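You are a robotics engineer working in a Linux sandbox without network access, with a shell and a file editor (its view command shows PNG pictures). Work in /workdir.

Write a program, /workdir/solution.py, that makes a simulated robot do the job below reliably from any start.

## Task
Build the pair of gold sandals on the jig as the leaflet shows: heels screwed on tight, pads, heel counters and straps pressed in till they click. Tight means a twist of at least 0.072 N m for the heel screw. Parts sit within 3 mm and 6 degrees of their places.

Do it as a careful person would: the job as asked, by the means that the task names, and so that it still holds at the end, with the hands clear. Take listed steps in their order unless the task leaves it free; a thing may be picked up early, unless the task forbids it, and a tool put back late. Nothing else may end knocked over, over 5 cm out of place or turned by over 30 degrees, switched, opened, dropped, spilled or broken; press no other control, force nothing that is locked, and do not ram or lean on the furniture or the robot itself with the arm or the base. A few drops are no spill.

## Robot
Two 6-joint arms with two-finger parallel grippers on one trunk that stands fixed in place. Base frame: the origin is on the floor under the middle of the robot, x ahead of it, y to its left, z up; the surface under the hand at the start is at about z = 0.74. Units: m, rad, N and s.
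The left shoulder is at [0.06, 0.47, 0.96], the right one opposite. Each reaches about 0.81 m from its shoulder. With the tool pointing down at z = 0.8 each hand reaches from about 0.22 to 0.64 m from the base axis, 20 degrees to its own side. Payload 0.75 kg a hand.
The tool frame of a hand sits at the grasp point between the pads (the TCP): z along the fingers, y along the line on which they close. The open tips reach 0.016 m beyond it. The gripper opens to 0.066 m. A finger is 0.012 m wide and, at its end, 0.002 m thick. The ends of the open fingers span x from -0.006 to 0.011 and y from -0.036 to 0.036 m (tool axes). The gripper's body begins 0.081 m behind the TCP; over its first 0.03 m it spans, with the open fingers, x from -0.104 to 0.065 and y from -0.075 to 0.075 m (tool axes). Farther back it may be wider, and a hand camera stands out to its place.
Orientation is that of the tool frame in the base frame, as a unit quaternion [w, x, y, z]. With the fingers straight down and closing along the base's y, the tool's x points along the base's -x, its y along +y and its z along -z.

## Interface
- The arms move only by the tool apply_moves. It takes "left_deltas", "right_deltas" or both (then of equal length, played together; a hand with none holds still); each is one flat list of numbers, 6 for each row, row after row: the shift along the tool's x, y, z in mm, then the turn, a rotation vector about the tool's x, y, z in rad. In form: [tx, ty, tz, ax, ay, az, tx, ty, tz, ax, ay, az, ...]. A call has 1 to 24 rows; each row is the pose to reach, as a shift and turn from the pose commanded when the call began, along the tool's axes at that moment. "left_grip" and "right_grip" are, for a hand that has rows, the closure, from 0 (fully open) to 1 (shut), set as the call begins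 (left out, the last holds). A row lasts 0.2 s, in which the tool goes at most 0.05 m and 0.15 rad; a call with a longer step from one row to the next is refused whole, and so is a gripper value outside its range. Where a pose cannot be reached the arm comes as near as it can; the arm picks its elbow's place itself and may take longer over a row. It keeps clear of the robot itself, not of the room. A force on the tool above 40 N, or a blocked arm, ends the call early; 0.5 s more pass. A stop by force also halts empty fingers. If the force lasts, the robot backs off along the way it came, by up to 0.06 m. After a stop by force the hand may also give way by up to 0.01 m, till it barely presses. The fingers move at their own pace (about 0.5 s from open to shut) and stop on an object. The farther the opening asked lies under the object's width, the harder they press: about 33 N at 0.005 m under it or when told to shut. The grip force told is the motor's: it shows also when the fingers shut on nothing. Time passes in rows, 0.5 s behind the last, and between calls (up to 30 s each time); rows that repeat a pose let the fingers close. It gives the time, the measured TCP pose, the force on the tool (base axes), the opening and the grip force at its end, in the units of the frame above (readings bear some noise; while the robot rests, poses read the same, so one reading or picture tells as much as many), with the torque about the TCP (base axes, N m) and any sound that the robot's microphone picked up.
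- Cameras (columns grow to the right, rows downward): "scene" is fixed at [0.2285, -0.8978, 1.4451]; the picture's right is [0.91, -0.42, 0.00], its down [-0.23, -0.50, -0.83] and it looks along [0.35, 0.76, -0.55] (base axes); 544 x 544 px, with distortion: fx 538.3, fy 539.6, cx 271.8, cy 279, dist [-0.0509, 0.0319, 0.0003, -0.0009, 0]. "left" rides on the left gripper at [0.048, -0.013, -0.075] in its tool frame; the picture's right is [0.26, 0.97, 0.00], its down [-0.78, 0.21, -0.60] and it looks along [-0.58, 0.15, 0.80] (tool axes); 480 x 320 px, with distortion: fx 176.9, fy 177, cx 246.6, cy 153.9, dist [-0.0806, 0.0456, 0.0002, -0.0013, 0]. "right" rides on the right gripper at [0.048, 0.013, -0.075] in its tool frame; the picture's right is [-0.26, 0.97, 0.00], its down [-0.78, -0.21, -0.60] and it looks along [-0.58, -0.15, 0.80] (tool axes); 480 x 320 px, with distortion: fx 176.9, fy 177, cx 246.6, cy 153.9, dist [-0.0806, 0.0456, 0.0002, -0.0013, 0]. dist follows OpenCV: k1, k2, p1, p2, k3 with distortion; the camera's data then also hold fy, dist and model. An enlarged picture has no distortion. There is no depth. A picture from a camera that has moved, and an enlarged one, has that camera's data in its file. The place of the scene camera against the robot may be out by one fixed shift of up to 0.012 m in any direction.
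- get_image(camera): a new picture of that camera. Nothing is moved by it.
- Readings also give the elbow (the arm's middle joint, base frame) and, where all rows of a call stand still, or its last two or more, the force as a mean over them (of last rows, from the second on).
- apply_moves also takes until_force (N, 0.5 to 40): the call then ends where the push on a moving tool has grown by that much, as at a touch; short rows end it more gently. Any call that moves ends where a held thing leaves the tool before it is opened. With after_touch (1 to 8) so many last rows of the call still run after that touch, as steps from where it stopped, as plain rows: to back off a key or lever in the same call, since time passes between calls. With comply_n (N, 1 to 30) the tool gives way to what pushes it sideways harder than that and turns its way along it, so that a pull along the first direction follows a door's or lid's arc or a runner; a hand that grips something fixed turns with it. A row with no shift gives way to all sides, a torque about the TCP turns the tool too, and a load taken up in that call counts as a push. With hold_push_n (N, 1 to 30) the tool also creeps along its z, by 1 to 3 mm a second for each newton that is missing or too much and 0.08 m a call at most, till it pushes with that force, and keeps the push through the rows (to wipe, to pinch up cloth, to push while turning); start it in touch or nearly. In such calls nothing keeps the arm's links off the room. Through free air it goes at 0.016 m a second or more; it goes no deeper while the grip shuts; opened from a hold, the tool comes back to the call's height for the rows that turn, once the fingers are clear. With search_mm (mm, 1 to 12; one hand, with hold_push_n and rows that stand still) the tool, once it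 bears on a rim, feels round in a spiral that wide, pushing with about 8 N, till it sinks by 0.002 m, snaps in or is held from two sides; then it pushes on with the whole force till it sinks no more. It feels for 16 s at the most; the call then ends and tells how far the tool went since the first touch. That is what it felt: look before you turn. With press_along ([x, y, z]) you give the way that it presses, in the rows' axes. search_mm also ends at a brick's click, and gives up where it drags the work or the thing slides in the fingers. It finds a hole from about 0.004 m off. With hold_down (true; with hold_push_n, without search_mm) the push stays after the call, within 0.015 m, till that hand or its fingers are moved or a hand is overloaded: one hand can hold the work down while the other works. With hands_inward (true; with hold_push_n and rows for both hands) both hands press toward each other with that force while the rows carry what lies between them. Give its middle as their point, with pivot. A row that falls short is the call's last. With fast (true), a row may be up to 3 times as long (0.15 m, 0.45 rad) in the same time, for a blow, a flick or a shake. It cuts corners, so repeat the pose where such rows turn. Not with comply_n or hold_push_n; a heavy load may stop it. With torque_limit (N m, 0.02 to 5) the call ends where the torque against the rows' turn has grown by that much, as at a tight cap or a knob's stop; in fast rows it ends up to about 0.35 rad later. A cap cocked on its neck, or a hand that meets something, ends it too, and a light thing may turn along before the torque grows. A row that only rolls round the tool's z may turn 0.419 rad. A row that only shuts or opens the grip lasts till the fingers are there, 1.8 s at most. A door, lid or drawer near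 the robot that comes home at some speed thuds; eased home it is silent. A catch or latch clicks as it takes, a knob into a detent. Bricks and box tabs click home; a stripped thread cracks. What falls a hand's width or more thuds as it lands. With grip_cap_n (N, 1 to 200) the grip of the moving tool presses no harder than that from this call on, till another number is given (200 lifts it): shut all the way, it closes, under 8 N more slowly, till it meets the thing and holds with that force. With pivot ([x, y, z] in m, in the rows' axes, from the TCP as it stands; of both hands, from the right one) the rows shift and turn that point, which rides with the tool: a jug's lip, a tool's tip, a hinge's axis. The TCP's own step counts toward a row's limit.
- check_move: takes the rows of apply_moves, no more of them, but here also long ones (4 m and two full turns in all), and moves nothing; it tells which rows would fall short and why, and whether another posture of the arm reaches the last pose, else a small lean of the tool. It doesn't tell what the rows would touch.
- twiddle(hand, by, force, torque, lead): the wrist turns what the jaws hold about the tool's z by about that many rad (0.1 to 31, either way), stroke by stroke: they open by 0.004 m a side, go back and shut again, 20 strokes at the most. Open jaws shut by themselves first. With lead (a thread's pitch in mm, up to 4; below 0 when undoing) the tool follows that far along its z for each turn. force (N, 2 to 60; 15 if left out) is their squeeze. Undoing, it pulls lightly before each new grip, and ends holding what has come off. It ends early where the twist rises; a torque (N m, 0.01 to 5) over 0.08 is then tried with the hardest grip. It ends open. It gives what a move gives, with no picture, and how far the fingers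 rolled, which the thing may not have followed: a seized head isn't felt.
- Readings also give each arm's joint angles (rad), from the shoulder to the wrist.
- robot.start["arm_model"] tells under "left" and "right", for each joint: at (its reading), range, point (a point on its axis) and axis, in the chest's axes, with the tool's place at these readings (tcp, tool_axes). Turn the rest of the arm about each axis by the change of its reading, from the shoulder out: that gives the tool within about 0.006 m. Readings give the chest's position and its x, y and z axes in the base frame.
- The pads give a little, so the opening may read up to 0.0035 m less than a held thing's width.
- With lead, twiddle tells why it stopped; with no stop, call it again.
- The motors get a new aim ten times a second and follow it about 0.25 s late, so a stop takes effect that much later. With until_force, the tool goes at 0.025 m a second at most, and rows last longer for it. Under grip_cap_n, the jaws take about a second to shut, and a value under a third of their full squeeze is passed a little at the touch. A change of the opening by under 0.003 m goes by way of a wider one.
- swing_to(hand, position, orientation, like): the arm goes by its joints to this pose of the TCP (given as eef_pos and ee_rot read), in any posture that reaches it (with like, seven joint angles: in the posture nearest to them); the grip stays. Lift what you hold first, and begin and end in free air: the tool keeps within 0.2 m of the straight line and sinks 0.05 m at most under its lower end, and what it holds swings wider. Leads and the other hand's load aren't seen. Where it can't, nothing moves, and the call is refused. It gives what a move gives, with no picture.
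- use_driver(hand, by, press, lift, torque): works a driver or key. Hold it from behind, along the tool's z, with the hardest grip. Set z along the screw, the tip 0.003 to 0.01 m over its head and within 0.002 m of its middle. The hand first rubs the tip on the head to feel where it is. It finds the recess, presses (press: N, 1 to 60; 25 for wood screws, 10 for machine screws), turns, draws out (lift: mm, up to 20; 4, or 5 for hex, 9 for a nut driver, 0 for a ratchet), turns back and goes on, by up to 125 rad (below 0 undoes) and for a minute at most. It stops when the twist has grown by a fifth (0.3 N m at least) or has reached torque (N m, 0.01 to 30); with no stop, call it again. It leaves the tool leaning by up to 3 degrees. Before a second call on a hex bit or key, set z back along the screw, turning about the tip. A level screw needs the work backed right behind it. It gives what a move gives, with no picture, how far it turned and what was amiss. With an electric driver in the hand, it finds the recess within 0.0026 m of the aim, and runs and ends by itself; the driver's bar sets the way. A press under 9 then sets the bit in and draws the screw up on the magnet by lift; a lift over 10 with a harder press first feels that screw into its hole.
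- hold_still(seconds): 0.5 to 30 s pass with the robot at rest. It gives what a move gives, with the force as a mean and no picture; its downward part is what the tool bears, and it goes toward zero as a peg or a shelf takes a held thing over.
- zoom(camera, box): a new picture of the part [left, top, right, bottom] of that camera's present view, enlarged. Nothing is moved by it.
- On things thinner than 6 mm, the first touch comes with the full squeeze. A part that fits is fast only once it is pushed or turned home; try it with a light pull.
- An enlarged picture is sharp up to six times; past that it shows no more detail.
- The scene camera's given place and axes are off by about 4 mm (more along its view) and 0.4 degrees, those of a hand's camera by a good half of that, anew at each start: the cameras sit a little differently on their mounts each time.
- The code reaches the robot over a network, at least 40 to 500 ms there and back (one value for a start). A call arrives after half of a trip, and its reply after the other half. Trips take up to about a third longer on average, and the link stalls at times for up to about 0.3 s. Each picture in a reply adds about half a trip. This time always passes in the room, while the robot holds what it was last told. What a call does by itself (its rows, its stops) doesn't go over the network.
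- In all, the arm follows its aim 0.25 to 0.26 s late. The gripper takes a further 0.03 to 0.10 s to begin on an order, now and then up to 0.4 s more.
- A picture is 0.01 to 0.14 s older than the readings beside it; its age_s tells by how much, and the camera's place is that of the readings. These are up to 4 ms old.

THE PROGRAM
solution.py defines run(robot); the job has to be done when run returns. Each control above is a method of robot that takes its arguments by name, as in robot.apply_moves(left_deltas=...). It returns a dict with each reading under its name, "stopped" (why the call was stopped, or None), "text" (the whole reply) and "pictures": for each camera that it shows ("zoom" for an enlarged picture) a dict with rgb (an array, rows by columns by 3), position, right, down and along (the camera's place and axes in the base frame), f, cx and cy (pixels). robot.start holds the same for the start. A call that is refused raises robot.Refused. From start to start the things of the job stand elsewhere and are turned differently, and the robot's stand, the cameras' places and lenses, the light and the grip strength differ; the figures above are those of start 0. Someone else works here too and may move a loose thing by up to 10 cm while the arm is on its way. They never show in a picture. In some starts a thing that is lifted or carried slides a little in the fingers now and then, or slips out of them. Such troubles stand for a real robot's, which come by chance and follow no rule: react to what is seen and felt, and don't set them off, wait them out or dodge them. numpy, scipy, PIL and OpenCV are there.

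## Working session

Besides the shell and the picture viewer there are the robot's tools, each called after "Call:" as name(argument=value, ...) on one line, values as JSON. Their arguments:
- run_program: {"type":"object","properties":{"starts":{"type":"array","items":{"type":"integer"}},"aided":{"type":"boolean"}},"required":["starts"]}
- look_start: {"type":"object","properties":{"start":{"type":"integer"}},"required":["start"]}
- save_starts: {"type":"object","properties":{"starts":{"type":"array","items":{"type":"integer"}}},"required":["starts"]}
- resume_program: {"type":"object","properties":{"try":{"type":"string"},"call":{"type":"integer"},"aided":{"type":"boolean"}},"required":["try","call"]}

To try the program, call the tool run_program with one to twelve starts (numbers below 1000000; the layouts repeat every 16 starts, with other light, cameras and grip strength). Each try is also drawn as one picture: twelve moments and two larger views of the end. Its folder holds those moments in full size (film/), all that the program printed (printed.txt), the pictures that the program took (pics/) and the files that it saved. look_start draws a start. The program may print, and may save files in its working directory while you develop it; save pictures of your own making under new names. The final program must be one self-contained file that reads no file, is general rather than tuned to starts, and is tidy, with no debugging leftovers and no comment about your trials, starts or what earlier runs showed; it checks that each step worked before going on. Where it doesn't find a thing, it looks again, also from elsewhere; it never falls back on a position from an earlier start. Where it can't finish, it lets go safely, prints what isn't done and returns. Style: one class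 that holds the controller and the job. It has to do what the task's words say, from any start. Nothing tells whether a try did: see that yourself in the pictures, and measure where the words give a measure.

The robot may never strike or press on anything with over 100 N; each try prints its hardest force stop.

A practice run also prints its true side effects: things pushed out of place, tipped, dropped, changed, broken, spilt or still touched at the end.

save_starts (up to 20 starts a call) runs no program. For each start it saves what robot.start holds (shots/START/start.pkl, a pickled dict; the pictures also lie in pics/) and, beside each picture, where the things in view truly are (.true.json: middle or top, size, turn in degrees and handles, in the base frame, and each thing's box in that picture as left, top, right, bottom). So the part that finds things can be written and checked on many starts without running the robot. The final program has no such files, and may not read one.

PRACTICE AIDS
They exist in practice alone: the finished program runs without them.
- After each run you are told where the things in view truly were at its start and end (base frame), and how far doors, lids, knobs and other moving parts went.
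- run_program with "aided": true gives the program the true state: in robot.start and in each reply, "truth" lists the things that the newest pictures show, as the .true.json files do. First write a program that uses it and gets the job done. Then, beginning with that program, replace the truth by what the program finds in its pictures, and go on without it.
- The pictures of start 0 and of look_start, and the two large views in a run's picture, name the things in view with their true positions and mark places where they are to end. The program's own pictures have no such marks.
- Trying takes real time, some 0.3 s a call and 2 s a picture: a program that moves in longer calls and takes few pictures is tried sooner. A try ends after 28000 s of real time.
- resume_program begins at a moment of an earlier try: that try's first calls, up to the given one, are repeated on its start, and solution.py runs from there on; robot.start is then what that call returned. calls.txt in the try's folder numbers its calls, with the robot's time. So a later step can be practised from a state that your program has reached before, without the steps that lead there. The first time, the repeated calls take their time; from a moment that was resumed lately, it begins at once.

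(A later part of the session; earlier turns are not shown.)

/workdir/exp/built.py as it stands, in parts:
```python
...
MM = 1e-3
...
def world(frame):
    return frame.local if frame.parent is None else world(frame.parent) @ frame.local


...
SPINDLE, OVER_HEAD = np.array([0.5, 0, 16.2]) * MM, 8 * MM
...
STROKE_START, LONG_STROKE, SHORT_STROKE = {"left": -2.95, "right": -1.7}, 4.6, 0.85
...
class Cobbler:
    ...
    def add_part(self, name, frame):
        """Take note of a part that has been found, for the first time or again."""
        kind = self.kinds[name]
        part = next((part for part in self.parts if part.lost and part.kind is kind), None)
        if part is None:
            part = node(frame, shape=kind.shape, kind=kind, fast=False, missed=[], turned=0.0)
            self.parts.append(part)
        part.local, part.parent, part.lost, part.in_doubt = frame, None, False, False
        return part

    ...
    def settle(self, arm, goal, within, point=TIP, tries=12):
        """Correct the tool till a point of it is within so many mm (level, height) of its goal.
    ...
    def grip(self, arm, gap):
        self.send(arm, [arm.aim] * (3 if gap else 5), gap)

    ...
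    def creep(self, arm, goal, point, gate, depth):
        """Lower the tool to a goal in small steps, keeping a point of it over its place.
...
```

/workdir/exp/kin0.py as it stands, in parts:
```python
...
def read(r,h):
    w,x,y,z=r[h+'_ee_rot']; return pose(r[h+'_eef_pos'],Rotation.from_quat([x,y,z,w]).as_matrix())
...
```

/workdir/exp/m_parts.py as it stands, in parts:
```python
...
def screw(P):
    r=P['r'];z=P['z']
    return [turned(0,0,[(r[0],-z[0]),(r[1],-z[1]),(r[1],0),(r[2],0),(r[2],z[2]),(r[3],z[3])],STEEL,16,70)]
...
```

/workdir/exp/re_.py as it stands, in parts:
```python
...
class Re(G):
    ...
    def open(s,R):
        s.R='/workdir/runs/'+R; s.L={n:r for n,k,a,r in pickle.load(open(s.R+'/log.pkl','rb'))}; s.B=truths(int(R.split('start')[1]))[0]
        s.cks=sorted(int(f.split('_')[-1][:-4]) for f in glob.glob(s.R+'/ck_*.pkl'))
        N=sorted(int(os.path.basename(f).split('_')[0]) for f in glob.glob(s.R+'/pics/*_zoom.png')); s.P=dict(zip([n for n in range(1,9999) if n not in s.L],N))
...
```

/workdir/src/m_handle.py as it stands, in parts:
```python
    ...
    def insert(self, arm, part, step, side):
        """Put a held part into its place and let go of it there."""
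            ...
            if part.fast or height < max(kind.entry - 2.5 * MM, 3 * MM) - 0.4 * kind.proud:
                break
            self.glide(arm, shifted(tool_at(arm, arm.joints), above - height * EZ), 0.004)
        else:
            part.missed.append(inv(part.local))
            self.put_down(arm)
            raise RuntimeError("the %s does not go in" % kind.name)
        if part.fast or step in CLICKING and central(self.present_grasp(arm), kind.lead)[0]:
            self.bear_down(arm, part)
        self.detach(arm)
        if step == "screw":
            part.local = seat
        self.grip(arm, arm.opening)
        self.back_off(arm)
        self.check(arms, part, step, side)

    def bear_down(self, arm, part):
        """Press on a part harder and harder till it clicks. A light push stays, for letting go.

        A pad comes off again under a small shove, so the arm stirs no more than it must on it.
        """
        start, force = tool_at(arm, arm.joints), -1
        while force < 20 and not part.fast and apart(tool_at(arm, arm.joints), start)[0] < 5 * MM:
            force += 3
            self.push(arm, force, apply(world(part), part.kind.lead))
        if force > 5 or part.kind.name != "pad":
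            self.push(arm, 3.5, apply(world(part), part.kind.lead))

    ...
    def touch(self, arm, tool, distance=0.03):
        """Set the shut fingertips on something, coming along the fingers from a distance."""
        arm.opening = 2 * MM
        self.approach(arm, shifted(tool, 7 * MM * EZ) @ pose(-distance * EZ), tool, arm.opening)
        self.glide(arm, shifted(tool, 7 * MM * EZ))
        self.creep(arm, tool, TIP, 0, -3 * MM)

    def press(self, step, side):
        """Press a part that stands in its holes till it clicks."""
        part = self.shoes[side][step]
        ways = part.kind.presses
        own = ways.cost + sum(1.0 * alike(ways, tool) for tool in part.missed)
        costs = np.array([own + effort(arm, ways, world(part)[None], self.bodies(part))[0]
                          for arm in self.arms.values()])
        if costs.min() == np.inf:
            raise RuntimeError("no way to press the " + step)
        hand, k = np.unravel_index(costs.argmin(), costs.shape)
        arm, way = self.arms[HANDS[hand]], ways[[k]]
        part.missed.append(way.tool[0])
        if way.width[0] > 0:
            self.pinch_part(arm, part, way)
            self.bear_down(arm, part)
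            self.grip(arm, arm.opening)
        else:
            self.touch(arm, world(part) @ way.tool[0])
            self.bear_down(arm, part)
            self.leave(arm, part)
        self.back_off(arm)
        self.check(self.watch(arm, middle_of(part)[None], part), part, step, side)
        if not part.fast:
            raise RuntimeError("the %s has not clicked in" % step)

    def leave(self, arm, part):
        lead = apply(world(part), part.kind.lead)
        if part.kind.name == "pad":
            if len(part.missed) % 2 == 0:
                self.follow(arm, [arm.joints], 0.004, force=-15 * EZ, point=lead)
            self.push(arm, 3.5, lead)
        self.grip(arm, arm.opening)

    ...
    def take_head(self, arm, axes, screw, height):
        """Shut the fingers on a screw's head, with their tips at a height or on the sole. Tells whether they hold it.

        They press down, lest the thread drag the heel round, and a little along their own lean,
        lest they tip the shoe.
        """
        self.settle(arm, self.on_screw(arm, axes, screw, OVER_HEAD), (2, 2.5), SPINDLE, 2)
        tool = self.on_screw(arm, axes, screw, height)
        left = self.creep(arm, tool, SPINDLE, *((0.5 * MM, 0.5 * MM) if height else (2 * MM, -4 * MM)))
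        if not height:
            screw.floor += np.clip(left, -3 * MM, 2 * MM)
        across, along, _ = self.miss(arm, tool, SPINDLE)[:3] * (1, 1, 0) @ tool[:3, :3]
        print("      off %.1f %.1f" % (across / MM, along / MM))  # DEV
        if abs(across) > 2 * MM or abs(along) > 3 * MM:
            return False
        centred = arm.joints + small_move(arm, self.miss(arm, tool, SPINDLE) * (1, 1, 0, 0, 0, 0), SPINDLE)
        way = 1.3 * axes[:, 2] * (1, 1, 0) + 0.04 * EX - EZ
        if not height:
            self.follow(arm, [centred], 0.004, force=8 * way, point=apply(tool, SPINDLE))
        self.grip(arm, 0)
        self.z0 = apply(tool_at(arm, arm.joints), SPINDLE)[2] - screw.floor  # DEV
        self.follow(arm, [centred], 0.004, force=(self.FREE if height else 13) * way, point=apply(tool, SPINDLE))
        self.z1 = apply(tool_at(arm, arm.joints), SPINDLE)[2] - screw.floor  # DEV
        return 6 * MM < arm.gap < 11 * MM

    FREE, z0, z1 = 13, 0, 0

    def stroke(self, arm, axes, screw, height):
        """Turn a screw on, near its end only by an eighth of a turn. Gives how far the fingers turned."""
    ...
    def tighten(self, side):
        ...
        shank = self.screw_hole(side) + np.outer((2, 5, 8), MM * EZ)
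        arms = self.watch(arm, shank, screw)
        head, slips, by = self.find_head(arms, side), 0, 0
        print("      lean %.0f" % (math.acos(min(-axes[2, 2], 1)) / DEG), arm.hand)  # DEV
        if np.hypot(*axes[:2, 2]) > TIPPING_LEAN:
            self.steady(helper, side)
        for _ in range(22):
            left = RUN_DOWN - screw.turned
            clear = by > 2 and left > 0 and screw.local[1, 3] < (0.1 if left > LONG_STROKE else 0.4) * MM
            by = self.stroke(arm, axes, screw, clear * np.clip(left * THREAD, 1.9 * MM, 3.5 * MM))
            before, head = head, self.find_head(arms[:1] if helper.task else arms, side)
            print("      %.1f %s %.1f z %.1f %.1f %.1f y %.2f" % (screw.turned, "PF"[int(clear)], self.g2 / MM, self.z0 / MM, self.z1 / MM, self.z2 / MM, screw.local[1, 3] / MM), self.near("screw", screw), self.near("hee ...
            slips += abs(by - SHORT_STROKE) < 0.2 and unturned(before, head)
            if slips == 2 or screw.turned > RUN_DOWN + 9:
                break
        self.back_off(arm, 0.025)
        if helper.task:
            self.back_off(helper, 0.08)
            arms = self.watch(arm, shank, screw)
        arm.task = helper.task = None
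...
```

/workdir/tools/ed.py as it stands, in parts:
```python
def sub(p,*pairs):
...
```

Call:
run_program(starts=[84,85,86,89,90,91,93,94,95,96,98,99], aided=true)

```text
start 84: the program ran to its end; ended at 542 s after 427 calls; force stops 0; side effects: none; picture: runs/064_start84/film.png
truly, at the start (base frame, m): block heel middle [0.509, 0.355, 0.765], turned -74.0 degrees; left sandal sole middle [0.455, 0.07, 0.775], turned -90.0 degrees; block heel middle [0.523, 0.173, 0.774], turned -39.0 degrees; right sandal sole middle [0.455, -0.29, 0.775], turned -90.0 degrees; heel screw middle [0.296, 0.021, 0.758], turned -4.0 degrees; heel pad middle [0.315, 0.175, 0.761], turned -90.0 degrees; heel counter middle [0.33, 0.336, 0.764], turned 120.0 degrees; wide strap middle [0.661, 0.195, 0.764], turned -150.0 degrees; bow strap middle [0.289, 0.117, 0.769], turned -107.0 degrees; heel screw middle [0.567, 0.371, 0.749], turned 107.0 degrees; heel pad middle [0.315, -0.395, 0.761], turned -90.0 degrees; heel counter middle [0.385, -0.416, 0.775], turned 123.0 degrees; wide strap middle [0.599, -0.472, 0.773], turned -91.0 degrees; bow strap middle [0.521, -0.418, 0.769], turned -96.0 degrees; sandal jig middle [0.455, -0.11, 0.756], turned -90.0 degrees; sandal kit board middle [0.44, -0.11, 0.767], turned -90.0 degrees
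truly, at the end (base frame, m): block heel middle [0.362, -0.055, 0.782], turned -91.0 degrees; left sandal sole middle [0.455, -0.056, 0.783], turned -91.0 degrees; block heel middle [0.523, 0.173, 0.774], turned -39.0 degrees; right sandal sole middle [0.455, -0.29, 0.775], turned -90.0 degrees; heel screw middle [0.296, 0.021, 0.758], turned -4.0 degrees; heel pad middle [0.364, -0.055, 0.814], turned -107.0 degrees; heel counter middle [0.33, 0.336, 0.764], turned 120.0 degrees; wide strap middle [0.661, 0.195, 0.764], turned -150.0 degrees; bow strap middle [0.289, 0.117, 0.769], turned -107.0 degrees; heel screw middle [0.364, -0.055, 0.804], turned -2.0 degrees; heel pad middle [0.315, -0.395, 0.761], turned -90.0 degrees; heel counter middle [0.385, -0.416, 0.775], turned 123.0 degrees; wide strap middle [0.599, -0.472, 0.773], turned -91.0 degrees; bow strap middle [0.521, -0.418, 0.769], turned -96.0 degrees; sandal jig middle [0.455, -0.11, 0.756], turned -90.0 degrees; sandal kit board middle [0.44, -0.11, 0.767], turned -90.0 degrees
left [('counter', ['left'])]  cpu 28 real 784

start 85: the program ran to its end; ended at 809 s after 518 calls; force stops 0; side effects: none; picture: runs/064_start85/film.png
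truly, at the start (base frame, m): block heel middle [0.635, 0.361, 0.765], turned 98.0 degrees; left sandal sole middle [0.555, 0.07, 0.775], turned -90.0 degrees; block heel middle [0.431, 0.237, 0.774], turned -65.0 degrees; right sandal sole middle [0.555, -0.29, 0.775], turned -90.0 degrees; heel screw middle [0.609, 0.296, 0.758], turned -1.0 degrees; heel pad middle [0.415, 0.175, 0.761], turned -90.0 degrees; heel counter middle [0.687, 0.162, 0.77], turned -90.0 degrees; wide strap middle [0.759, 0.269, 0.764], turned -158.0 degrees; bow strap middle [0.448, 0.332, 0.76], turned 29.0 degrees; heel screw middle [0.578, 0.288, 0.758], turned -132.0 degrees; heel pad middle [0.415, -0.395, 0.761], turned -90.0 degrees; heel counter middle [0.768, -0.39, 0.76], turned 62.0 degrees; wide strap middle [0.547, -0.407, 0.773], turned 64.0 degrees; bow strap middle [0.66, -0.395, 0.771], turned -90.0 degrees; sandal kit board middle [0.54, -0.11, 0.767], turned -90.0 degrees; sandal jig middle [0.555, -0.11, 0.756], turned -90.0 degrees
truly, at the end (base frame, m): block heel middle [0.463, -0.055, 0.782], turned -92.0 degrees; left sandal sole middle [0.556, -0.056, 0.783], turned -91.0 degrees; block heel middle [0.432, 0.237, 0.774], turned -65.0 degrees; right sandal sole middle [0.555, -0.29, 0.775], turned -90.0 degrees; heel screw middle [0.465, -0.055, 0.804], turned -142.0 degrees; heel pad middle [0.465, -0.055, 0.814], turned -150.0 degrees; heel counter middle [0.688, 0.162, 0.77], turned -90.0 degrees; wide strap middle [0.759, 0.269, 0.764], turned -158.0 degrees; bow strap middle [0.448, 0.332, 0.76], turned 29.0 degrees; heel screw middle [0.578, 0.288, 0.758], turned -132.0 degrees; heel counter middle [0.768, -0.39, 0.76], turned 62.0 degrees; wide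 strap middle [0.547, -0.407, 0.773], turned 64.0 degrees; bow strap middle [0.66, -0.395, 0.771], turned -90.0 degrees; sandal kit board middle [0.54, -0.11, 0.767], turned -90.0 degrees; sandal jig middle [0.555, -0.11, 0.756], turned -90.0 degrees; cross screwdriver middle [0.54, -0.488, 0.764], turned 0.0 degrees
left [('counter', ['left'])]  cpu 35 real 1162

start 86: the program ran to its end; ended at 561 s after 478 calls; force stops 0; side effects: none; picture: runs/064_start86/film.png
truly, at the start (base frame, m): block heel middle [0.339, 0.504, 0.765], turned -179.0 degrees; left sandal sole middle [0.405, 0.22, 0.775], turned -90.0 degrees; block heel middle [0.483, 0.546, 0.765], turned -64.0 degrees; right sandal sole middle [0.405, -0.14, 0.775], turned -90.0 degrees; heel screw middle [0.266, 0.382, 0.758], turned -14.0 degrees; heel pad middle [0.265, 0.325, 0.761], turned -90.0 degrees; heel counter middle [0.565, 0.545, 0.76], turned -173.0 degrees; wide strap middle [0.362, 0.415, 0.773], turned 53.0 degrees; bow strap middle [0.51, 0.379, 0.769], turned 127.0 degrees; heel screw middle [0.395, 0.349, 0.758], turned 162.0 degrees; heel pad middle [0.265, -0.245, 0.761], turned -90.0 degrees; heel counter middle [0.582, -0.271, 0.761], turned 153.0 degrees; wide strap middle [0.445, -0.257, 0.773], turned 158.0 degrees; bow strap middle [0.347, -0.296, 0.769], turned -178.0 degrees; sandal jig middle [0.405, 0.04, 0.756], turned -90.0 degrees; sandal kit board middle [0.39, 0.04, 0.767], turned -90.0 degrees
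truly, at the end (base frame, m): block heel middle [0.339, 0.504, 0.765], turned -179.0 degrees; left sandal sole middle [0.405, 0.095, 0.783], turned -91.0 degrees; block heel middle [0.312, 0.096, 0.782], turned -90.0 degrees; right sandal sole middle [0.405, -0.14, 0.775], turned -90.0 degrees; heel screw middle [0.314, 0.096, 0.804], turned -91.0 degrees; heel pad middle [0.314, 0.097, 0.814], turned -121.0 degrees; heel counter middle [0.565, 0.545, 0.76], turned -173.0 degrees; wide strap middle [0.362, 0.415, 0.773], turned 53.0 degrees; bow strap middle [0.51, 0.379, 0.769], turned 127.0 degrees; heel counter middle [0.582, -0.271, 0.761], turned 154.0 degrees; wide strap middle [0.445, -0.257, 0.773], turned 158.0 degrees; bow strap middle [0.347, -0.296, 0.769], turned -178.0 degrees; sandal kit board middle [0.39, 0.04, 0.767], turned -90.0 degrees; sandal jig middle [0.405, 0.04, 0.756], turned -90.0 degrees; cross screwdriver middle [0.39, -0.338, 0.764], turned 0.0 degrees; sandal leaflet middle [0.708, 0.114, 0.873], turned -79.0 degrees
left [('counter', ['left'])]  cpu 27 real 918

start 89: the program ran to its end; ended at 884 s after 628 calls; force stops 0; side effects: none; picture: runs/064_start89/film.png
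truly, at the start (base frame, m): block heel middle [0.59, 0.418, 0.76], turned 179.0 degrees; left sandal sole middle [0.455, 0.12, 0.775], turned -90.0 degrees; block heel middle [0.682, 0.217, 0.765], turned 72.0 degrees; right sandal sole middle [0.455, -0.24, 0.775], turned -90.0 degrees; heel screw middle [0.3, 0.156, 0.758], turned 115.0 degrees; heel pad middle [0.315, 0.225, 0.761], turned -90.0 degrees; heel counter middle [0.359, 0.44, 0.76], turned -147.0 degrees; wide strap middle [0.538, 0.21, 0.76], turned -61.0 degrees; bow strap middle [0.531, 0.401, 0.76], turned 86.0 degrees; heel screw middle [0.282, 0.326, 0.758], turned 28.0 degrees; heel pad middle [0.315, -0.345, 0.761], turned -90.0 degrees; heel counter middle [0.583, -0.418, 0.77], turned -94.0 degrees; wide strap middle [0.48, -0.345, 0.775], turned -90.0 degrees; bow strap middle [0.609, -0.365, 0.753], turned 11.0 degrees; sandal jig middle [0.455, -0.06, 0.756], turned -90.0 degrees; sandal kit board middle [0.44, -0.06, 0.767], turned -90.0 degrees
truly, at the end (base frame, m): block heel middle [0.363, -0.005, 0.782], turned -93.0 degrees; left sandal sole middle [0.456, -0.006, 0.783], turned -90.0 degrees; block heel middle [0.682, 0.217, 0.765], turned 72.0 degrees; right sandal sole middle [0.455, -0.24, 0.775], turned -90.0 degrees; heel screw middle [0.3, 0.156, 0.758], turned 115.0 degrees; heel pad middle [0.365, -0.006, 0.814], turned -46.0 degrees; heel counter middle [0.359, 0.44, 0.76], turned -147.0 degrees; wide strap middle [0.538, 0.21, 0.76], turned -61.0 degrees; bow strap middle [0.531, 0.401, 0.76], turned 86.0 degrees; heel screw middle [0.365, -0.005, 0.804], turned -2.0 degrees; heel pad middle [0.315, -0.345, 0.761], turned -90.0 degrees; heel counter middle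 [0.583, -0.418, 0.77], turned -94.0 degrees; wide strap middle [0.48, -0.345, 0.775], turned -90.0 degrees; bow strap middle [0.61, -0.365, 0.753], turned 12.0 degrees; sandal kit board middle [0.44, -0.06, 0.767], turned -90.0 degrees; sandal jig middle [0.456, -0.06, 0.756], turned -90.0 degrees
left [('counter', ['left'])]  cpu 46 real 1289

start 90: the program ran to its end; ended at 667 s after 437 calls; force stops 0; side effects: none; picture: runs/064_start90/film.png
truly, at the start (base frame, m): block heel middle [0.637, 0.227, 0.765], turned -137.0 degrees; left sandal sole middle [0.405, 0.12, 0.775], turned -90.0 degrees; block heel middle [0.438, 0.407, 0.765], turned -25.0 degrees; right sandal sole middle [0.405, -0.24, 0.775], turned -90.0 degrees; heel screw middle [0.298, 0.355, 0.758], turned -122.0 degrees; heel pad middle [0.265, 0.225, 0.761], turned -90.0 degrees; heel counter middle [0.343, 0.388, 0.76], turned 41.0 degrees; wide strap middle [0.548, 0.352, 0.753], turned 93.0 degrees; bow strap middle [0.592, 0.323, 0.747], turned 93.0 degrees; heel screw middle [0.383, 0.242, 0.758], turned -37.0 degrees; heel pad middle [0.265, -0.345, 0.761], turned -90.0 degrees; heel counter middle [0.34, -0.345, 0.775], turned -90.0 degrees; wide strap middle [0.429, -0.372, 0.773], turned -158.0 degrees; bow strap middle [0.621, -0.421, 0.747], turned 47.0 degrees; sandal jig middle [0.405, -0.06, 0.756], turned -90.0 degrees; sandal kit board middle [0.39, -0.06, 0.767], turned -90.0 degrees
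truly, at the end (base frame, m): block heel middle [0.637, 0.227, 0.765], turned -137.0 degrees; left sandal sole middle [0.405, -0.004, 0.783], turned -90.0 degrees; block heel middle [0.313, -0.005, 0.782], turned -89.0 degrees; right sandal sole middle [0.405, -0.24, 0.775], turned -90.0 degrees; heel screw middle [0.314, -0.005, 0.804], turned 130.0 degrees; heel pad middle [0.314, -0.005, 0.814], turned -119.0 degrees; heel counter middle [0.343, 0.388, 0.76], turned 41.0 degrees; wide strap middle [0.548, 0.352, 0.753], turned 94.0 degrees; bow strap middle [0.592, 0.323, 0.747], turned 93.0 degrees; heel screw middle [0.383, 0.242, 0.758], turned -37.0 degrees; wide strap middle [0.429, -0.372, 0.773], turned -158.0 degrees; bow strap middle [0.621, -0.421, 0.747], turned 47.0 degrees; sandal jig middle [0.405, -0.06, 0.756], turned -90.0 degrees; sandal kit board middle [0.39, -0.06, 0.767], turned -90.0 degrees; sandal leaflet middle [0.719, -0.054, 0.873], turned -98.0 degrees; cross screwdriver middle [0.39, -0.438, 0.764], turned 0.0 degrees
left [('counter', ['left'])]  cpu 30 real 953

start 91: the program ran to its end; ended at 792 s after 593 calls; force stops 0; side effects: none; picture: runs/064_start91/film.png
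truly, at the start (base frame, m): block heel middle [0.412, 0.444, 0.765], turned -4.0 degrees; left sandal sole middle [0.505, 0.12, 0.775], turned -90.0 degrees; block heel middle [0.718, 0.243, 0.761], turned 45.0 degrees; right sandal sole middle [0.505, -0.24, 0.775], turned -90.0 degrees; heel screw middle [0.409, 0.181, 0.758], turned -120.0 degrees; heel pad middle [0.365, 0.225, 0.761], turned -90.0 degrees; heel counter middle [0.388, 0.314, 0.77], turned -60.0 degrees; wide strap middle [0.651, 0.401, 0.764], turned -80.0 degrees; bow strap middle [0.322, 0.266, 0.755], turned 91.0 degrees; heel screw middle [0.302, 0.113, 0.749], turned -92.0 degrees; heel pad middle [0.365, -0.345, 0.761], turned -90.0 degrees; heel counter middle [0.464, -0.352, 0.775], turned -86.0 degrees; wide strap middle [0.627, -0.338, 0.773], turned -79.0 degrees; bow strap middle [0.694, -0.35, 0.76], turned -54.0 degrees; sandal kit board middle [0.49, -0.06, 0.767], turned -90.0 degrees; sandal jig middle [0.505, -0.06, 0.756], turned -90.0 degrees
truly, at the end (base frame, m): block heel middle [0.413, -0.005, 0.782], turned -93.0 degrees; left sandal sole middle [0.506, -0.006, 0.783], turned -90.0 degrees; block heel middle [0.718, 0.243, 0.761], turned 45.0 degrees; right sandal sole middle [0.505, -0.24, 0.775], turned -90.0 degrees; heel pad middle [0.415, -0.005, 0.814], turned 82.0 degrees; heel counter middle [0.388, 0.314, 0.77], turned -60.0 degrees; wide strap middle [0.651, 0.401, 0.764], turned -80.0 degrees; bow strap middle [0.322, 0.266, 0.755], turned 90.0 degrees; heel pad middle [0.365, -0.345, 0.761], turned -90.0 degrees; heel counter middle [0.464, -0.352, 0.775], turned -86.0 degrees; wide strap middle [0.627, -0.338, 0.773], turned -79.0 degrees; bow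 strap middle [0.694, -0.35, 0.76], turned -54.0 degrees; sandal jig middle [0.505, -0.06, 0.756], turned -90.0 degrees; sandal kit board middle [0.49, -0.06, 0.767], turned -90.0 degrees; sandal leaflet middle [0.796, -0.077, 0.873], turned -83.0 degrees; cross screwdriver middle [0.49, -0.438, 0.764], turned 0.0 degrees
left [('counter', ['left'])]  cpu 37 real 1189

start 93: the program ran to its end; ended at 599 s after 454 calls; force stops 0; side effects: none; picture: runs/064_start93/film.png
truly, at the start (base frame, m): block heel middle [0.677, 0.341, 0.765], turned 48.0 degrees; left sandal sole middle [0.455, 0.17, 0.775], turned -90.0 degrees; block heel middle [0.641, 0.478, 0.765], turned -146.0 degrees; right sandal sole middle [0.455, -0.19, 0.775], turned -90.0 degrees; heel screw middle [0.384, 0.227, 0.758], turned 52.0 degrees; heel pad middle [0.315, 0.275, 0.761], turned -90.0 degrees; heel counter middle [0.449, 0.361, 0.77], turned 114.0 degrees; wide strap middle [0.359, 0.467, 0.764], turned -139.0 degrees; bow strap middle [0.635, 0.261, 0.76], turned -111.0 degrees; heel screw middle [0.29, 0.325, 0.758], turned -150.0 degrees; heel pad middle [0.315, -0.295, 0.761], turned -90.0 degrees; heel counter middle [0.39, -0.295, 0.775], turned -90.0 degrees; wide strap middle [0.48, -0.295, 0.775], turned -90.0 degrees; bow strap middle [0.632, -0.328, 0.76], turned -110.0 degrees; sandal jig middle [0.455, -0.01, 0.756], turned -90.0 degrees; sandal kit board middle [0.44, -0.01, 0.767], turned -90.0 degrees
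truly, at the end (base frame, m): block heel middle [0.677, 0.341, 0.765], turned 48.0 degrees; left sandal sole middle [0.455, 0.046, 0.783], turned -90.0 degrees; block heel middle [0.362, 0.046, 0.782], turned -90.0 degrees; right sandal sole middle [0.455, -0.19, 0.775], turned -90.0 degrees; heel screw middle [0.384, 0.227, 0.758], turned 52.0 degrees; heel pad middle [0.364, 0.046, 0.814], turned -106.0 degrees; heel counter middle [0.449, 0.361, 0.77], turned 114.0 degrees; wide strap middle [0.359, 0.467, 0.764], turned -139.0 degrees; bow strap middle [0.635, 0.261, 0.76], turned -111.0 degrees; heel screw middle [0.364, 0.046, 0.804], turned 82.0 degrees; heel pad middle [0.315, -0.295, 0.761], turned -90.0 degrees; heel counter middle [0.39, -0.295, 0.775], turned -90.0 degrees; wide strap middle [0.48, -0.295, 0.775], turned -90.0 degrees; bow strap middle [0.632, -0.328, 0.76], turned -110.0 degrees; sandal kit board middle [0.44, -0.01, 0.767], turned -90.0 degrees; sandal jig middle [0.455, -0.01, 0.756], turned -90.0 degrees
left [('counter', ['left'])]  cpu 28 real 890

start 94: the program ran to its end; ended at 573 s after 424 calls; force stops 0; side effects: none; picture: runs/064_start94/film.png
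truly, at the start (base frame, m): block heel middle [0.474, 0.218, 0.774], turned 41.0 degrees; left sandal sole middle [0.405, 0.12, 0.775], turned -90.0 degrees; block heel middle [0.524, 0.403, 0.765], turned -49.0 degrees; right sandal sole middle [0.405, -0.24, 0.775], turned -90.0 degrees; heel pad middle [0.265, 0.225, 0.761], turned -90.0 degrees; heel counter middle [0.412, 0.402, 0.76], turned 93.0 degrees; wide strap middle [0.211, 0.157, 0.754], turned 55.0 degrees; bow strap middle [0.295, 0.305, 0.769], turned -78.0 degrees; heel pad middle [0.265, -0.345, 0.761], turned -90.0 degrees; heel counter middle [0.243, -0.249, 0.77], turned 116.0 degrees; wide strap middle [0.435, -0.357, 0.773], turned -6.0 degrees; bow strap middle [0.589, -0.399, 0.747], turned 173.0 degrees; sandal jig middle [0.405, -0.06, 0.756], turned -90.0 degrees; sandal kit board middle [0.39, -0.06, 0.767], turned -90.0 degrees; cross screwdriver middle [0.39, -0.438, 0.764], turned 0.0 degrees; sandal leaflet middle [0.703, -0.076, 0.873], turned -87.0 degrees
truly, at the end (base frame, m): block heel middle [0.474, 0.218, 0.774], turned 41.0 degrees; left sandal sole middle [0.405, -0.005, 0.783], turned -91.0 degrees; block heel middle [0.312, -0.004, 0.782], turned -90.0 degrees; right sandal sole middle [0.405, -0.24, 0.775], turned -90.0 degrees; heel pad middle [0.314, -0.003, 0.814], turned -90.0 degrees; heel counter middle [0.412, 0.402, 0.76], turned 93.0 degrees; wide strap middle [0.21, 0.157, 0.754], turned 55.0 degrees; bow strap middle [0.295, 0.305, 0.769], turned -78.0 degrees; heel screw middle [0.314, -0.004, 0.804], turned 44.0 degrees; heel pad middle [0.265, -0.345, 0.761], turned -90.0 degrees; heel counter middle [0.243, -0.248, 0.77], turned 116.0 degrees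; wide strap middle [0.435, -0.357, 0.773], turned -6.0 degrees; bow strap middle [0.589, -0.399, 0.747], turned 173.0 degrees; sandal kit board middle [0.39, -0.06, 0.767], turned -90.0 degrees; sandal jig middle [0.405, -0.059, 0.756], turned -90.0 degrees; cross screwdriver middle [0.39, -0.438, 0.764], turned 0.0 degrees
left [('counter', ['left'])]  cpu 28 real 866

start 95: the program ran to its end; ended at 692 s after 522 calls; force stops 0; side effects: none; picture: runs/064_start95/film.png
truly, at the start (base frame, m): block heel middle [0.466, 0.318, 0.774], turned -45.0 degrees; left sandal sole middle [0.555, 0.12, 0.775], turned -90.0 degrees; block heel middle [0.511, 0.434, 0.765], turned -163.0 degrees; right sandal sole middle [0.555, -0.24, 0.775], turned -90.0 degrees; heel screw middle [0.6, 0.411, 0.749], turned 18.0 degrees; heel pad middle [0.415, 0.225, 0.761], turned -90.0 degrees; heel counter middle [0.615, 0.3, 0.77], turned 103.0 degrees; wide strap middle [0.676, 0.41, 0.764], turned 161.0 degrees; bow strap middle [0.621, 0.191, 0.769], turned 5.0 degrees; heel screw middle [0.388, 0.001, 0.758], turned 131.0 degrees; heel pad middle [0.415, -0.345, 0.761], turned -90.0 degrees; heel counter middle [0.49, -0.345, 0.775], turned -90.0 degrees; wide strap middle [0.542, -0.33, 0.757], turned 82.0 degrees; bow strap middle [0.647, -0.374, 0.77], turned 1.0 degrees; sandal kit board middle [0.54, -0.06, 0.767], turned -90.0 degrees; sandal jig middle [0.555, -0.06, 0.756], turned -90.0 degrees
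truly, at the end (base frame, m): block heel middle [0.466, 0.318, 0.774], turned -45.0 degrees; left sandal sole middle [0.555, -0.005, 0.783], turned -91.0 degrees; block heel middle [0.463, -0.004, 0.782], turned -89.0 degrees; right sandal sole middle [0.555, -0.24, 0.775], turned -90.0 degrees; heel screw middle [0.464, -0.004, 0.804], turned -61.0 degrees; heel pad middle [0.464, -0.003, 0.814], turned -150.0 degrees; heel counter middle [0.615, 0.3, 0.77], turned 103.0 degrees; wide strap middle [0.676, 0.41, 0.764], turned 161.0 degrees; bow strap middle [0.621, 0.191, 0.769], turned 5.0 degrees; heel screw middle [0.388, 0.001, 0.758], turned 131.0 degrees; heel pad middle [0.415, -0.345, 0.761], turned -90.0 degrees; heel counter middle [0.49, -0.345, 0.775], turned -90.0 degrees; wide strap middle [0.542, -0.33, 0.757], turned 82.0 degrees; sandal jig middle [0.555, -0.06, 0.756], turned -90.0 degrees; sandal kit board middle [0.54, -0.06, 0.767], turned -90.0 degrees; sandal leaflet middle [0.857, -0.012, 0.873], turned -86.0 degrees
left [('counter', ['left'])]  cpu 26 real 1482

start 96: the program ran to its end; ended at 577 s after 488 calls; force stops 0; side effects: none; picture: runs/064_start96/film.png
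truly, at the start (base frame, m): block heel middle [0.626, 0.349, 0.774], turned 47.0 degrees; left sandal sole middle [0.505, 0.12, 0.775], turned -90.0 degrees; block heel middle [0.478, 0.409, 0.765], turned 120.0 degrees; right sandal sole middle [0.505, -0.24, 0.775], turned -90.0 degrees; heel screw middle [0.58, 0.246, 0.758], turned 8.0 degrees; heel pad middle [0.365, 0.225, 0.761], turned -90.0 degrees; heel counter middle [0.384, 0.288, 0.77], turned 166.0 degrees; wide strap middle [0.571, 0.42, 0.764], turned 160.0 degrees; bow strap middle [0.667, 0.193, 0.753], turned -148.0 degrees; heel pad middle [0.365, -0.345, 0.761], turned -90.0 degrees; heel counter middle [0.326, -0.271, 0.769], turned 138.0 degrees; wide strap middle [0.589, -0.323, 0.773], turned -94.0 degrees; bow strap middle [0.74, -0.474, 0.747], turned 43.0 degrees; sandal jig middle [0.505, -0.06, 0.756], turned -90.0 degrees; sandal kit board middle [0.49, -0.06, 0.767], turned -90.0 degrees; red heater lead middle [0.64, 0.52, 0.743]
truly, at the end (base frame, m): block heel middle [0.627, 0.349, 0.774], turned 47.0 degrees; left sandal sole middle [0.505, -0.005, 0.783], turned -90.0 degrees; block heel middle [0.412, -0.004, 0.782], turned -92.0 degrees; right sandal sole middle [0.505, -0.24, 0.775], turned -90.0 degrees; heel pad middle [0.414, -0.004, 0.814], turned -120.0 degrees; heel counter middle [0.384, 0.288, 0.77], turned 166.0 degrees; wide strap middle [0.571, 0.42, 0.764], turned 160.0 degrees; bow strap middle [0.667, 0.193, 0.753], turned -148.0 degrees; heel screw middle [0.414, -0.004, 0.804], turned -15.0 degrees; heel pad middle [0.365, -0.345, 0.761], turned -90.0 degrees; heel counter middle [0.326, -0.271, 0.769], turned 138.0 degrees; wide strap middle [0.589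, -0.323, 0.773], turned -94.0 degrees; bow strap middle [0.74, -0.474, 0.747], turned 43.0 degrees; sandal jig middle [0.506, -0.06, 0.756], turned -90.0 degrees; sandal kit board middle [0.49, -0.06, 0.767], turned -90.0 degrees; cross screwdriver middle [0.49, -0.438, 0.764], turned 0.0 degrees
left [('counter', ['left'])]  cpu 27 real 880

start 98: the program ran to its end; ended at 594 s after 476 calls; force stops 0; side effects: none; picture: runs/064_start98/film.png
truly, at the start (base frame, m): block heel middle [0.519, 0.273, 0.774], turned 74.0 degrees; left sandal sole middle [0.455, 0.12, 0.775], turned -90.0 degrees; block heel middle [0.675, 0.286, 0.765], turned 104.0 degrees; right sandal sole middle [0.455, -0.24, 0.775], turned -90.0 degrees; heel screw middle [0.381, 0.46, 0.749], turned 172.0 degrees; heel pad middle [0.315, 0.225, 0.761], turned -90.0 degrees; heel counter middle [0.443, 0.275, 0.77], turned -120.0 degrees; wide strap middle [0.6, 0.401, 0.764], turned -121.0 degrees; bow strap middle [0.402, 0.372, 0.758], turned 65.0 degrees; heel pad middle [0.315, -0.345, 0.761], turned -90.0 degrees; heel counter middle [0.678, -0.392, 0.76], turned 83.0 degrees; wide strap middle [0.424, -0.34, 0.773], turned 106.0 degrees; bow strap middle [0.56, -0.324, 0.769], turned -15.0 degrees; sandal jig middle [0.455, -0.06, 0.756], turned -90.0 degrees; sandal kit board middle [0.44, -0.06, 0.767], turned -90.0 degrees; cross screwdriver middle [0.44, -0.438, 0.764], turned 0.0 degrees
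truly, at the end (base frame, m): block heel middle [0.519, 0.272, 0.774], turned 74.0 degrees; left sandal sole middle [0.455, -0.006, 0.783], turned -90.0 degrees; block heel middle [0.363, -0.005, 0.782], turned -90.0 degrees; right sandal sole middle [0.455, -0.24, 0.775], turned -90.0 degrees; heel screw middle [0.365, -0.005, 0.804], turned 117.0 degrees; heel pad middle [0.364, -0.005, 0.814], turned -106.0 degrees; heel counter middle [0.443, 0.275, 0.77], turned -120.0 degrees; wide strap middle [0.6, 0.401, 0.764], turned -121.0 degrees; bow strap middle [0.402, 0.372, 0.757], turned 65.0 degrees; heel screw middle [0.607, 0.208, 0.758], turned -5.0 degrees; heel pad middle [0.315, -0.345, 0.761], turned -90.0 degrees; heel counter middle [0.678, -0.392, 0.76], turned 83.0 degrees; wide strap middle [0.424, -0.34, 0.773], turned 106.0 degrees; bow strap middle [0.56, -0.324, 0.769], turned -15.0 degrees; sandal kit board middle [0.44, -0.06, 0.767], turned -90.0 degrees; sandal jig middle [0.456, -0.06, 0.756], turned -90.0 degrees
left [('counter', ['left'])]  cpu 28 real 898

start 99: the program ran to its end; ended at 727 s after 449 calls; force stops 0; side effects: none; picture: runs/064_start99/film.png
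truly, at the start (base frame, m): block heel middle [0.638, 0.436, 0.765], turned 118.0 degrees; left sandal sole middle [0.505, 0.12, 0.775], turned -90.0 degrees; block heel middle [0.557, 0.451, 0.765], turned -5.0 degrees; right sandal sole middle [0.505, -0.24, 0.775], turned -90.0 degrees; heel screw middle [0.523, 0.402, 0.749], turned 12.0 degrees; heel pad middle [0.365, 0.225, 0.761], turned -90.0 degrees; heel counter middle [0.393, 0.298, 0.77], turned -127.0 degrees; wide strap middle [0.61, 0.198, 0.773], turned 159.0 degrees; bow strap middle [0.319, 0.159, 0.755], turned 141.0 degrees; heel screw middle [0.571, 0.358, 0.758], turned -36.0 degrees; heel pad middle [0.365, -0.345, 0.761], turned -90.0 degrees; heel counter middle [0.333, -0.254, 0.77], turned -169.0 degrees; wide strap middle [0.702, -0.372, 0.764], turned 139.0 degrees; bow strap middle [0.625, -0.322, 0.769], turned 92.0 degrees; sandal jig middle [0.505, -0.06, 0.756], turned -90.0 degrees; sandal kit board middle [0.49, -0.06, 0.767], turned -90.0 degrees
truly, at the end (base frame, m): block heel middle [0.638, 0.436, 0.765], turned 118.0 degrees; left sandal sole middle [0.506, -0.005, 0.783], turned -91.0 degrees; block heel middle [0.413, -0.004, 0.782], turned -92.0 degrees; right sandal sole middle [0.505, -0.24, 0.775], turned -90.0 degrees; heel screw middle [0.415, -0.004, 0.804], turned -81.0 degrees; heel pad middle [0.415, -0.004, 0.814], turned -62.0 degrees; heel counter middle [0.394, 0.298, 0.77], turned -127.0 degrees; wide strap middle [0.61, 0.198, 0.773], turned 159.0 degrees; bow strap middle [0.318, 0.158, 0.754], turned 144.0 degrees; heel screw middle [0.571, 0.358, 0.758], turned -36.0 degrees; heel pad middle [0.365, -0.345, 0.761], turned -90.0 degrees;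 heel counter middle [0.333, -0.254, 0.77], turned -169.0 degrees; wide strap middle [0.702, -0.372, 0.764], turned 139.0 degrees; bow strap middle [0.625, -0.322, 0.769], turned 92.0 degrees; sandal kit board middle [0.49, -0.06, 0.767], turned -90.0 degrees; sandal jig middle [0.506, -0.06, 0.756], turned -90.0 degrees
left [('counter', ['left'])]  cpu 27 real 1019
```

```bash
cd /workdir; cat > exp/st.py <<'E'
import glob,re,sys
for R in sorted(glob.glob('/workdir/runs/'+sys.argv[1]+'*')):
    o=[];z=[]
    for l in open(R+'/log.txt'):
        if m:=re.match(r'\s+lean (\d+) (\w)',l): o.append('\n   '*bool(o)+m[2].upper()+m[1])
        if m:=re.match(r'\s+([\d.]+) ([PF]) ([\d.]+) z (\S+) (\S+) (\S+) y (\S+) (.*)',l):
            t=re.search(r'\((\S+), (\d+)\)$',m[8]); o.append('%s%s/%.1f'%(m[2]+'!'*(not 6<float(m[3])<11),'%.0f'%(float(t[1])+90) if t and float(t[1]) else '',float(m[7])))
            if m[2]=='F': z.append('%s>%s(%s)'%(m[4],m[6],m[3]))
        if m:=re.match(r'\s+alike (\S+)',l): o.append('a'+m[1].replace('0.','.'))
        if (m:=re.search(r'sits screw (\w+) \[(.*?)\]',l)) and float(m[2].split()[2])<-3: o.append('[%s %s]'%tuple(m[2].split()[:2]))
        if 'heard' in l: o+=['S' if w=='snap' else 'POP' for w in re.findall('snap|pop',l)]
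    print(R[-3:],' '.join(o)); 
    if len(sys.argv)>2: print('      ',' '.join(z))
E
python exp/st.py 064 z
```

```text
t84 R0 P0/-0.3 F0/-0.1 F-1/-0.1 F-1/0.1 P1/-0.3 F1/-0.3 F1/-0.1 F0/-0.2 F0/-0.4 P0/-0.4 a.83 P0/-0.5 a.84 [-0.1 -0.9] S
       3.1>2.3(7.6) 4.2>3.6(7.4) 3.7>3.0(7.6) 2.1>1.6(7.6) 1.9>1.1(7.6) 1.8>0.6(7.2) 0.9>0.4(7.4)
t85 R2 P-1/0.1 P0/0.2 P1/-0.3 F0/-0.1 F0/-0.4 F-5/0.9 P-1/0.1 F-2/-0.1 F-1/-0.0 P-1/-0.0 a.61 P-1/-0.1 a.99 P-1/-0.1 a.99 [-0.1 -0.4] S
       3.4>3.4(7.9) 0.4>-0.3(7.8) 1.6>0.4(7.8) 1.8>0.8(7.4) 0.6>0.9(7.6)
t86 L0 P0/0.3 P!0/0.2 P0/0.2 P1/-0.3 F0/-0.4 F!0/-0.4 P0/-0.4 F!0/-0.5 P0/0.4 P1/-0.7 F0/-0.5 F-1/-0.3 P-1/-0.3 a.78 P0/-0.4 a.91 [0.2 -0.5] S
       3.3>1.9(7.6) 3.3>2.9(18.2) -0.1>2.3(17.9) 2.4>1.8(7.7) 1.6>1.1(7.5)
t89 R0 P0/-0.5 F-2/0.3 P-2/0.9 P-2/0.7 P-2/0.1 P-1/-0.1 F-5/0.9 P-5/0.9 P-3/0.3 P-3/0.3 a.90 P-3/0.3 a.64 P-3/0.3 a.98 [-0.5 -0.1] S
       2.4>2.1(7.9) 1.8>1.7(7.2)
t90 R0 P1/-0.2 F1/-0.0 F1/0.2 P1/-0.8 F0/-0.6 F1/-0.7 F1/-0.5 F0/-0.5 F1/-0.3 P1/-0.3 a.97 P0/-0.3 a.79 [-0.4 -0.6] S
       3.6>2.8(7.7) 3.3>2.3(7.7) 2.9>1.6(7.8) 0.5>0.2(7.6) 0.9>0.0(7.8) 0.6>0.2(7.9) 2.0>1.2(7.5)
t91 R3 P2/-0.2 F1/-0.3 F-1/0.4 P-1/-0.2 F-4/-0.2 F-5/0.8 P-2/0.7 P-3/0.8 P-3/0.5 P-3/0.5 a.19 P-3/0.4 a.23 P-3/0.4 a.81 P-3/0.4 a.61 P-3/0.4 a.97 [-0.6 0.2] S POP S
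       3.7>2.6(8.1) 2.3>1.8(7.8) 1.2>1.0(7.9) 1.7>0.4(7.6)
t93 L0 P1/-0.2 F0/-0.3 F-1/0.1 P0/-0.4 F-1/-0.2 F-2/-0.2 F-2/0.5 P-1/0.0 F-1/-0.2 P0/-0.3 a.62 P-1/-0.1 a.95 P-1/-0.2 a.79 [0.1 0.1] S
       1.4>1.3(7.6) 3.6>3.4(7.9) 2.6>2.7(7.8) 1.3>1.0(8.1) 1.6>1.5(7.8) 1.2>1.8(7.8)
t94 L0 P-1/0.5 P-1/-0.3 F-1/0.3 P-1/0.4 P0/-0.0 F0/-0.6 F1/-0.8 F0/-0.6 F0/-0.3 P-1/-0.4 a.83 P0/-0.3 a.98 [-0.3 -0.3] S
       3.7>3.2(7.7) 2.2>1.7(7.7) 1.6>1.1(7.8) 1.0>0.9(7.9) 0.2>0.6(7.7)
t95 R8 P2/-0.9 F!2/-0.9 P2/-0.7 F2/-0.5 F!2/-0.6 P1/-0.8 F1/-0.7 F0/-0.3 F!1/-0.2 P1/-0.6 F0/-0.5 F!1/-0.5 P!1/-0.5 P!1/-0.6 P1/-0.5 a.90 P1/-0.5 a.99 [0.3 -0.6] S
       -0.3>2.8(18.0) 0.9>-0.1(8.2) 0.9>2.9(17.9) 1.5>1.8(7.6) 2.4>0.9(7.6) 4.2>3.9(0.0) 1.7>-0.4(7.9) 2.4>2.4(0.1)
t96 R3 P0/0.2 P-1/-0.0 F-1/0.3 P-2/0.1 F!-2/0.0 P-2/0.1 P-3/0.6 P-3/0.5 P-3/0.5 P-3/0.2 P-3/0.2 a.97 P-3/0.1 a.95 [-0.5 -0.2] S
       1.9>0.5(7.8) 0.2>1.7(17.9)
t98 R0 P2/-0.8 F2/-0.5 F1/0.1 P1/0.1 F-1/1.5 P-1/1.5 P-1/1.8 P0/0.8 P0/0.5 P0/0.5 a.57 P0/0.5 a.96 P0/0.5 a1.00 [0.3 0.3] S
       3.1>1.6(8.0) 3.2>2.1(7.8) 1.3>0.0(7.5)
t99 R3 P-1/-0.4 F-1/-0.0 F-2/0.2 P-2/0.3 P-3/0.5 P-2/0.2 P-2/0.2 P-1/0.3 F-2/0.1 P-2/0.1 a.98 P-2/0.1 a.97 [0.1 0.2] S
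       3.9>3.1(7.8) 1.8>0.9(7.8) 0.9>0.7(7.2)
```

```bash
cd /workdir; cp -r src tmp/src_064; python - <<'E'
import sys,re; sys.path.insert(0,'tools')
from ed import sub
t=open('src/m_handle.py').read(); t=''.join(l for l in t.splitlines(True) if not re.search(r'self\.(z0|z1|z2|g2) =',l)); open('src/m_handle.py','w').write(t)
sub('m','    def leave(self, arm, part):…    def over_screw','',
'''            self.bear_down(arm, part)
            self.grip(arm, arm.opening)
        else:
            self.touch(arm, world(part) @ way.tool[0])
            self.bear_down(arm, part)
            self.leave(arm, part)
''','''        else:
            self.touch(arm, world(part) @ way.tool[0])
        self.bear_down(arm, part)
        self.grip(arm, arm.opening)
''',
'''so the arm stirs no more than it must on it.''','''so an arm that grips it stirs no more than it must.''',
'''if force > 5 or part.kind.name != "pad":''','''if force > 5 or part.kind.name != "pad" or arm.held is None:''',
'''    FREE, z0, z1 = 13, 0, 0

''','',
'(self.FREE if height else 13)','13',
'        left = self.creep(arm, tool, SPINDLE, *…        across, along','''        if height:
            self.creep(arm, tool, SPINDLE, 0.5 * MM, 0.5 * MM)
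            self.settle(arm, tool, (1.6, 1.1), SPINDLE, 3)
        else:
            screw.floor += np.clip(self.creep(arm, tool, SPINDLE, 2 * MM, -4 * MM), -3 * MM, 2 * MM)
''',
'(0.1 if left > LONG_STROKE else 0.4) * MM','(-0.15 if left > LONG_STROKE else 0.15) * MM',
'"      %.1f %s %.1f z %.1f %.1f %.1f y %.2f" % (screw.turned, "PF"[int(clear)], self.g2 / MM, self.z0 / MM, self.z1 / MM, self.z2 / MM,','"      %.1f %s %.1f z 0 0 0 y %.2f" % (screw.turned, "PF"[int(clear)], 8 * (by > 0),')
sub('j','missed=[], turned=0.0)','missed=[], turned=0.0, floor=0.0)')
E
python tools/build.py final; python tools/unused.py; wc solution.py; awk 'length>120' solution.py; grep -nE "print\(|open\(|pickle|DEV|time\." solution.py; sed -n 1,40p solution.py; head -c 900 runs/064_start84/calls.txt; ls runs/064_start84/pics | head -4; cat runs/064_start84/pics/005_zoom.json | head -c 700; cat tools/logged.py
```

```text
unused ['__init__']
attrs {None}
lines 2681 long []
  2681  17402 137664 solution.py
2659:                print("Mishap:", trouble)
2669:            print("Giving up:", trouble)
2677:            print("Not done: %s of the %s sandal" % (step, " and the ".join(sides)))
import collections
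import contextlib
import functools
import heapq
import itertools
import math
import re
from types import SimpleNamespace as Record

import cv2
import numpy as np
from scipy import ndimage
from scipy.interpolate import CubicSpline, PchipInterpolator
from scipy.spatial import ConvexHull, cKDTree
from scipy.spatial.transform import Rotation

MM = 1e-3
DEG = math.pi / 180
EX, EY, EZ = np.eye(3)
HANDS = ("left", "right")
OTHER = {"left": "right", "right": "left"}
SIDE = {"left": 1.0, "right": -1.0}
RANDOM = np.random.default_rng(0)


# ---------------------------------------------------------------- poses

def unit(v):
    v = np.asarray(v, float)
    return v / (np.linalg.norm(v, axis=-1, keepdims=True) + 1e-12)


def rot(vector):
    return cv2.Rodrigues(np.asarray(vector, float))[0]


def rotvec(matrix):
    return Rotation.from_matrix(matrix[:3, :3]).as_rotvec()


1 7.7 s swing_to
2 8.6 s swing_to
3 12.4 s apply_moves
4 16.3 s apply_moves
5 20.5 s apply_moves
6 20.7 s zoom
7 22.8 s apply_moves
8 24.1 s apply_moves
9 26.3 s apply_moves
10 27.5 s apply_moves
11 29.3 s apply_moves
12 31.5 s apply_moves
13 33.5 s apply_moves
14 33.7 s zoom
15 39.4 s apply_moves
16 40.6 s apply_moves
17 40.8 s zoom
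18 42.7 s apply_moves
19 47.9 s apply_moves
20 48.0 s zoom
21 48.2 s zoom
22 49.7 s apply_moves
23 50.5 s apply_moves
24 51.3 s apply_moves
25 52.1 s apply_moves
26 53.0 s apply_moves
27 53.8 s apply_moves
28 54.6 s apply_moves
29 55.4 s apply_moves
30 56.3 s apply_moves
31 57.1 s apply_moves
32 57.9 s apply_moves
33 58.7 s apply_moves
34 59.6 s apply_moves
35 60.4 s apply_moves
36 61.2 s apply_moves
37 62.0 s apply_moves
38 62.9 s apply_moves
39 63.7 s apply_moves
40 64.5 s apply_moves
41 65.9 s apply_moves
42 68.2 s apply_moves
43 70.1 s apply_moves
44 70.000_left.json
000_left.png
000_right.json
000_right.png
# self-contained solution.py = built + logger (no truth, no file reads)
import re,sys,subprocess
subprocess.run([sys.executable,'/workdir/tools/build.py'])
def cut(f,a,b): t=open('/workdir/exp/'+f).read(); return t[t.index(a):t.index(b) if b else None]
t="import os,sys,time,pickle,traceback; os.environ['OMP_NUM_THREADS']='1'\n"+open('/workdir/exp/built.py').read()+"cv2.setNumThreads(1)\n"
t+=cut('dev.py','def draw','def shapefit')+cut('lab.py','class Spy','class Fake')+cut('lab.py','class Lab','    def load')+cut('go.py','np.set_print','def run(robot)')
t+='''G.near=lambda s,*a:('','')
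ARGS=%r
def run(robot):
    out=sys.stdout; sys.stdout=open('log.txt','w',1); s=G(robot); t=time.time()
'''%sys.argv[1:]+cut('go.py','    try: s.run()',None)
open('/workdir/solution.py','w').write(t); compile(t,'s','exec')cat: runs/064_start84/pics/005_zoom.json: No such file or directory
```

```bash
cd /workdir/exp; (timeout 140 python mock.py 21 | tail -8) & (POP=1 timeout 140 python mock.py 22 | tail -5); wait
```

```text
 MISHAP ('pad', ['left', 'right']) the pad has not clicked in ['advance', 'press']
 MISHAP ('pad', ['left', 'right']) the pad has not clicked in ['advance', 'press']
 MISHAP ('pad', ['left', 'right']) the pad has not clicked in ['advance', 'press']
 MISHAP ('pad', ['left', 'right']) the pad has not clicked in ['advance', 'press']
6 left [('pad', ['left', 'right'])] calls 1311 t 1799 cpu 49
  plan counter 12.3 l54>r4>l54>r4
  off counter [-1.2 -0.6 -1.8 -0.1  0.4  0.1]
  plan counter 15.6 r54>l4>r54>l4>r54
  plan counter 14.2 r54>l4>r54>l4>r54
  plan counter 10.6 l4>r54>l4>r54
  plan counter 7.7 r54>l4>r54
  off bow [-0.3  0.4 -1.4  0.1  0.1 -0. ]
5 left [] calls 1562 t 2248 cpu 128
```

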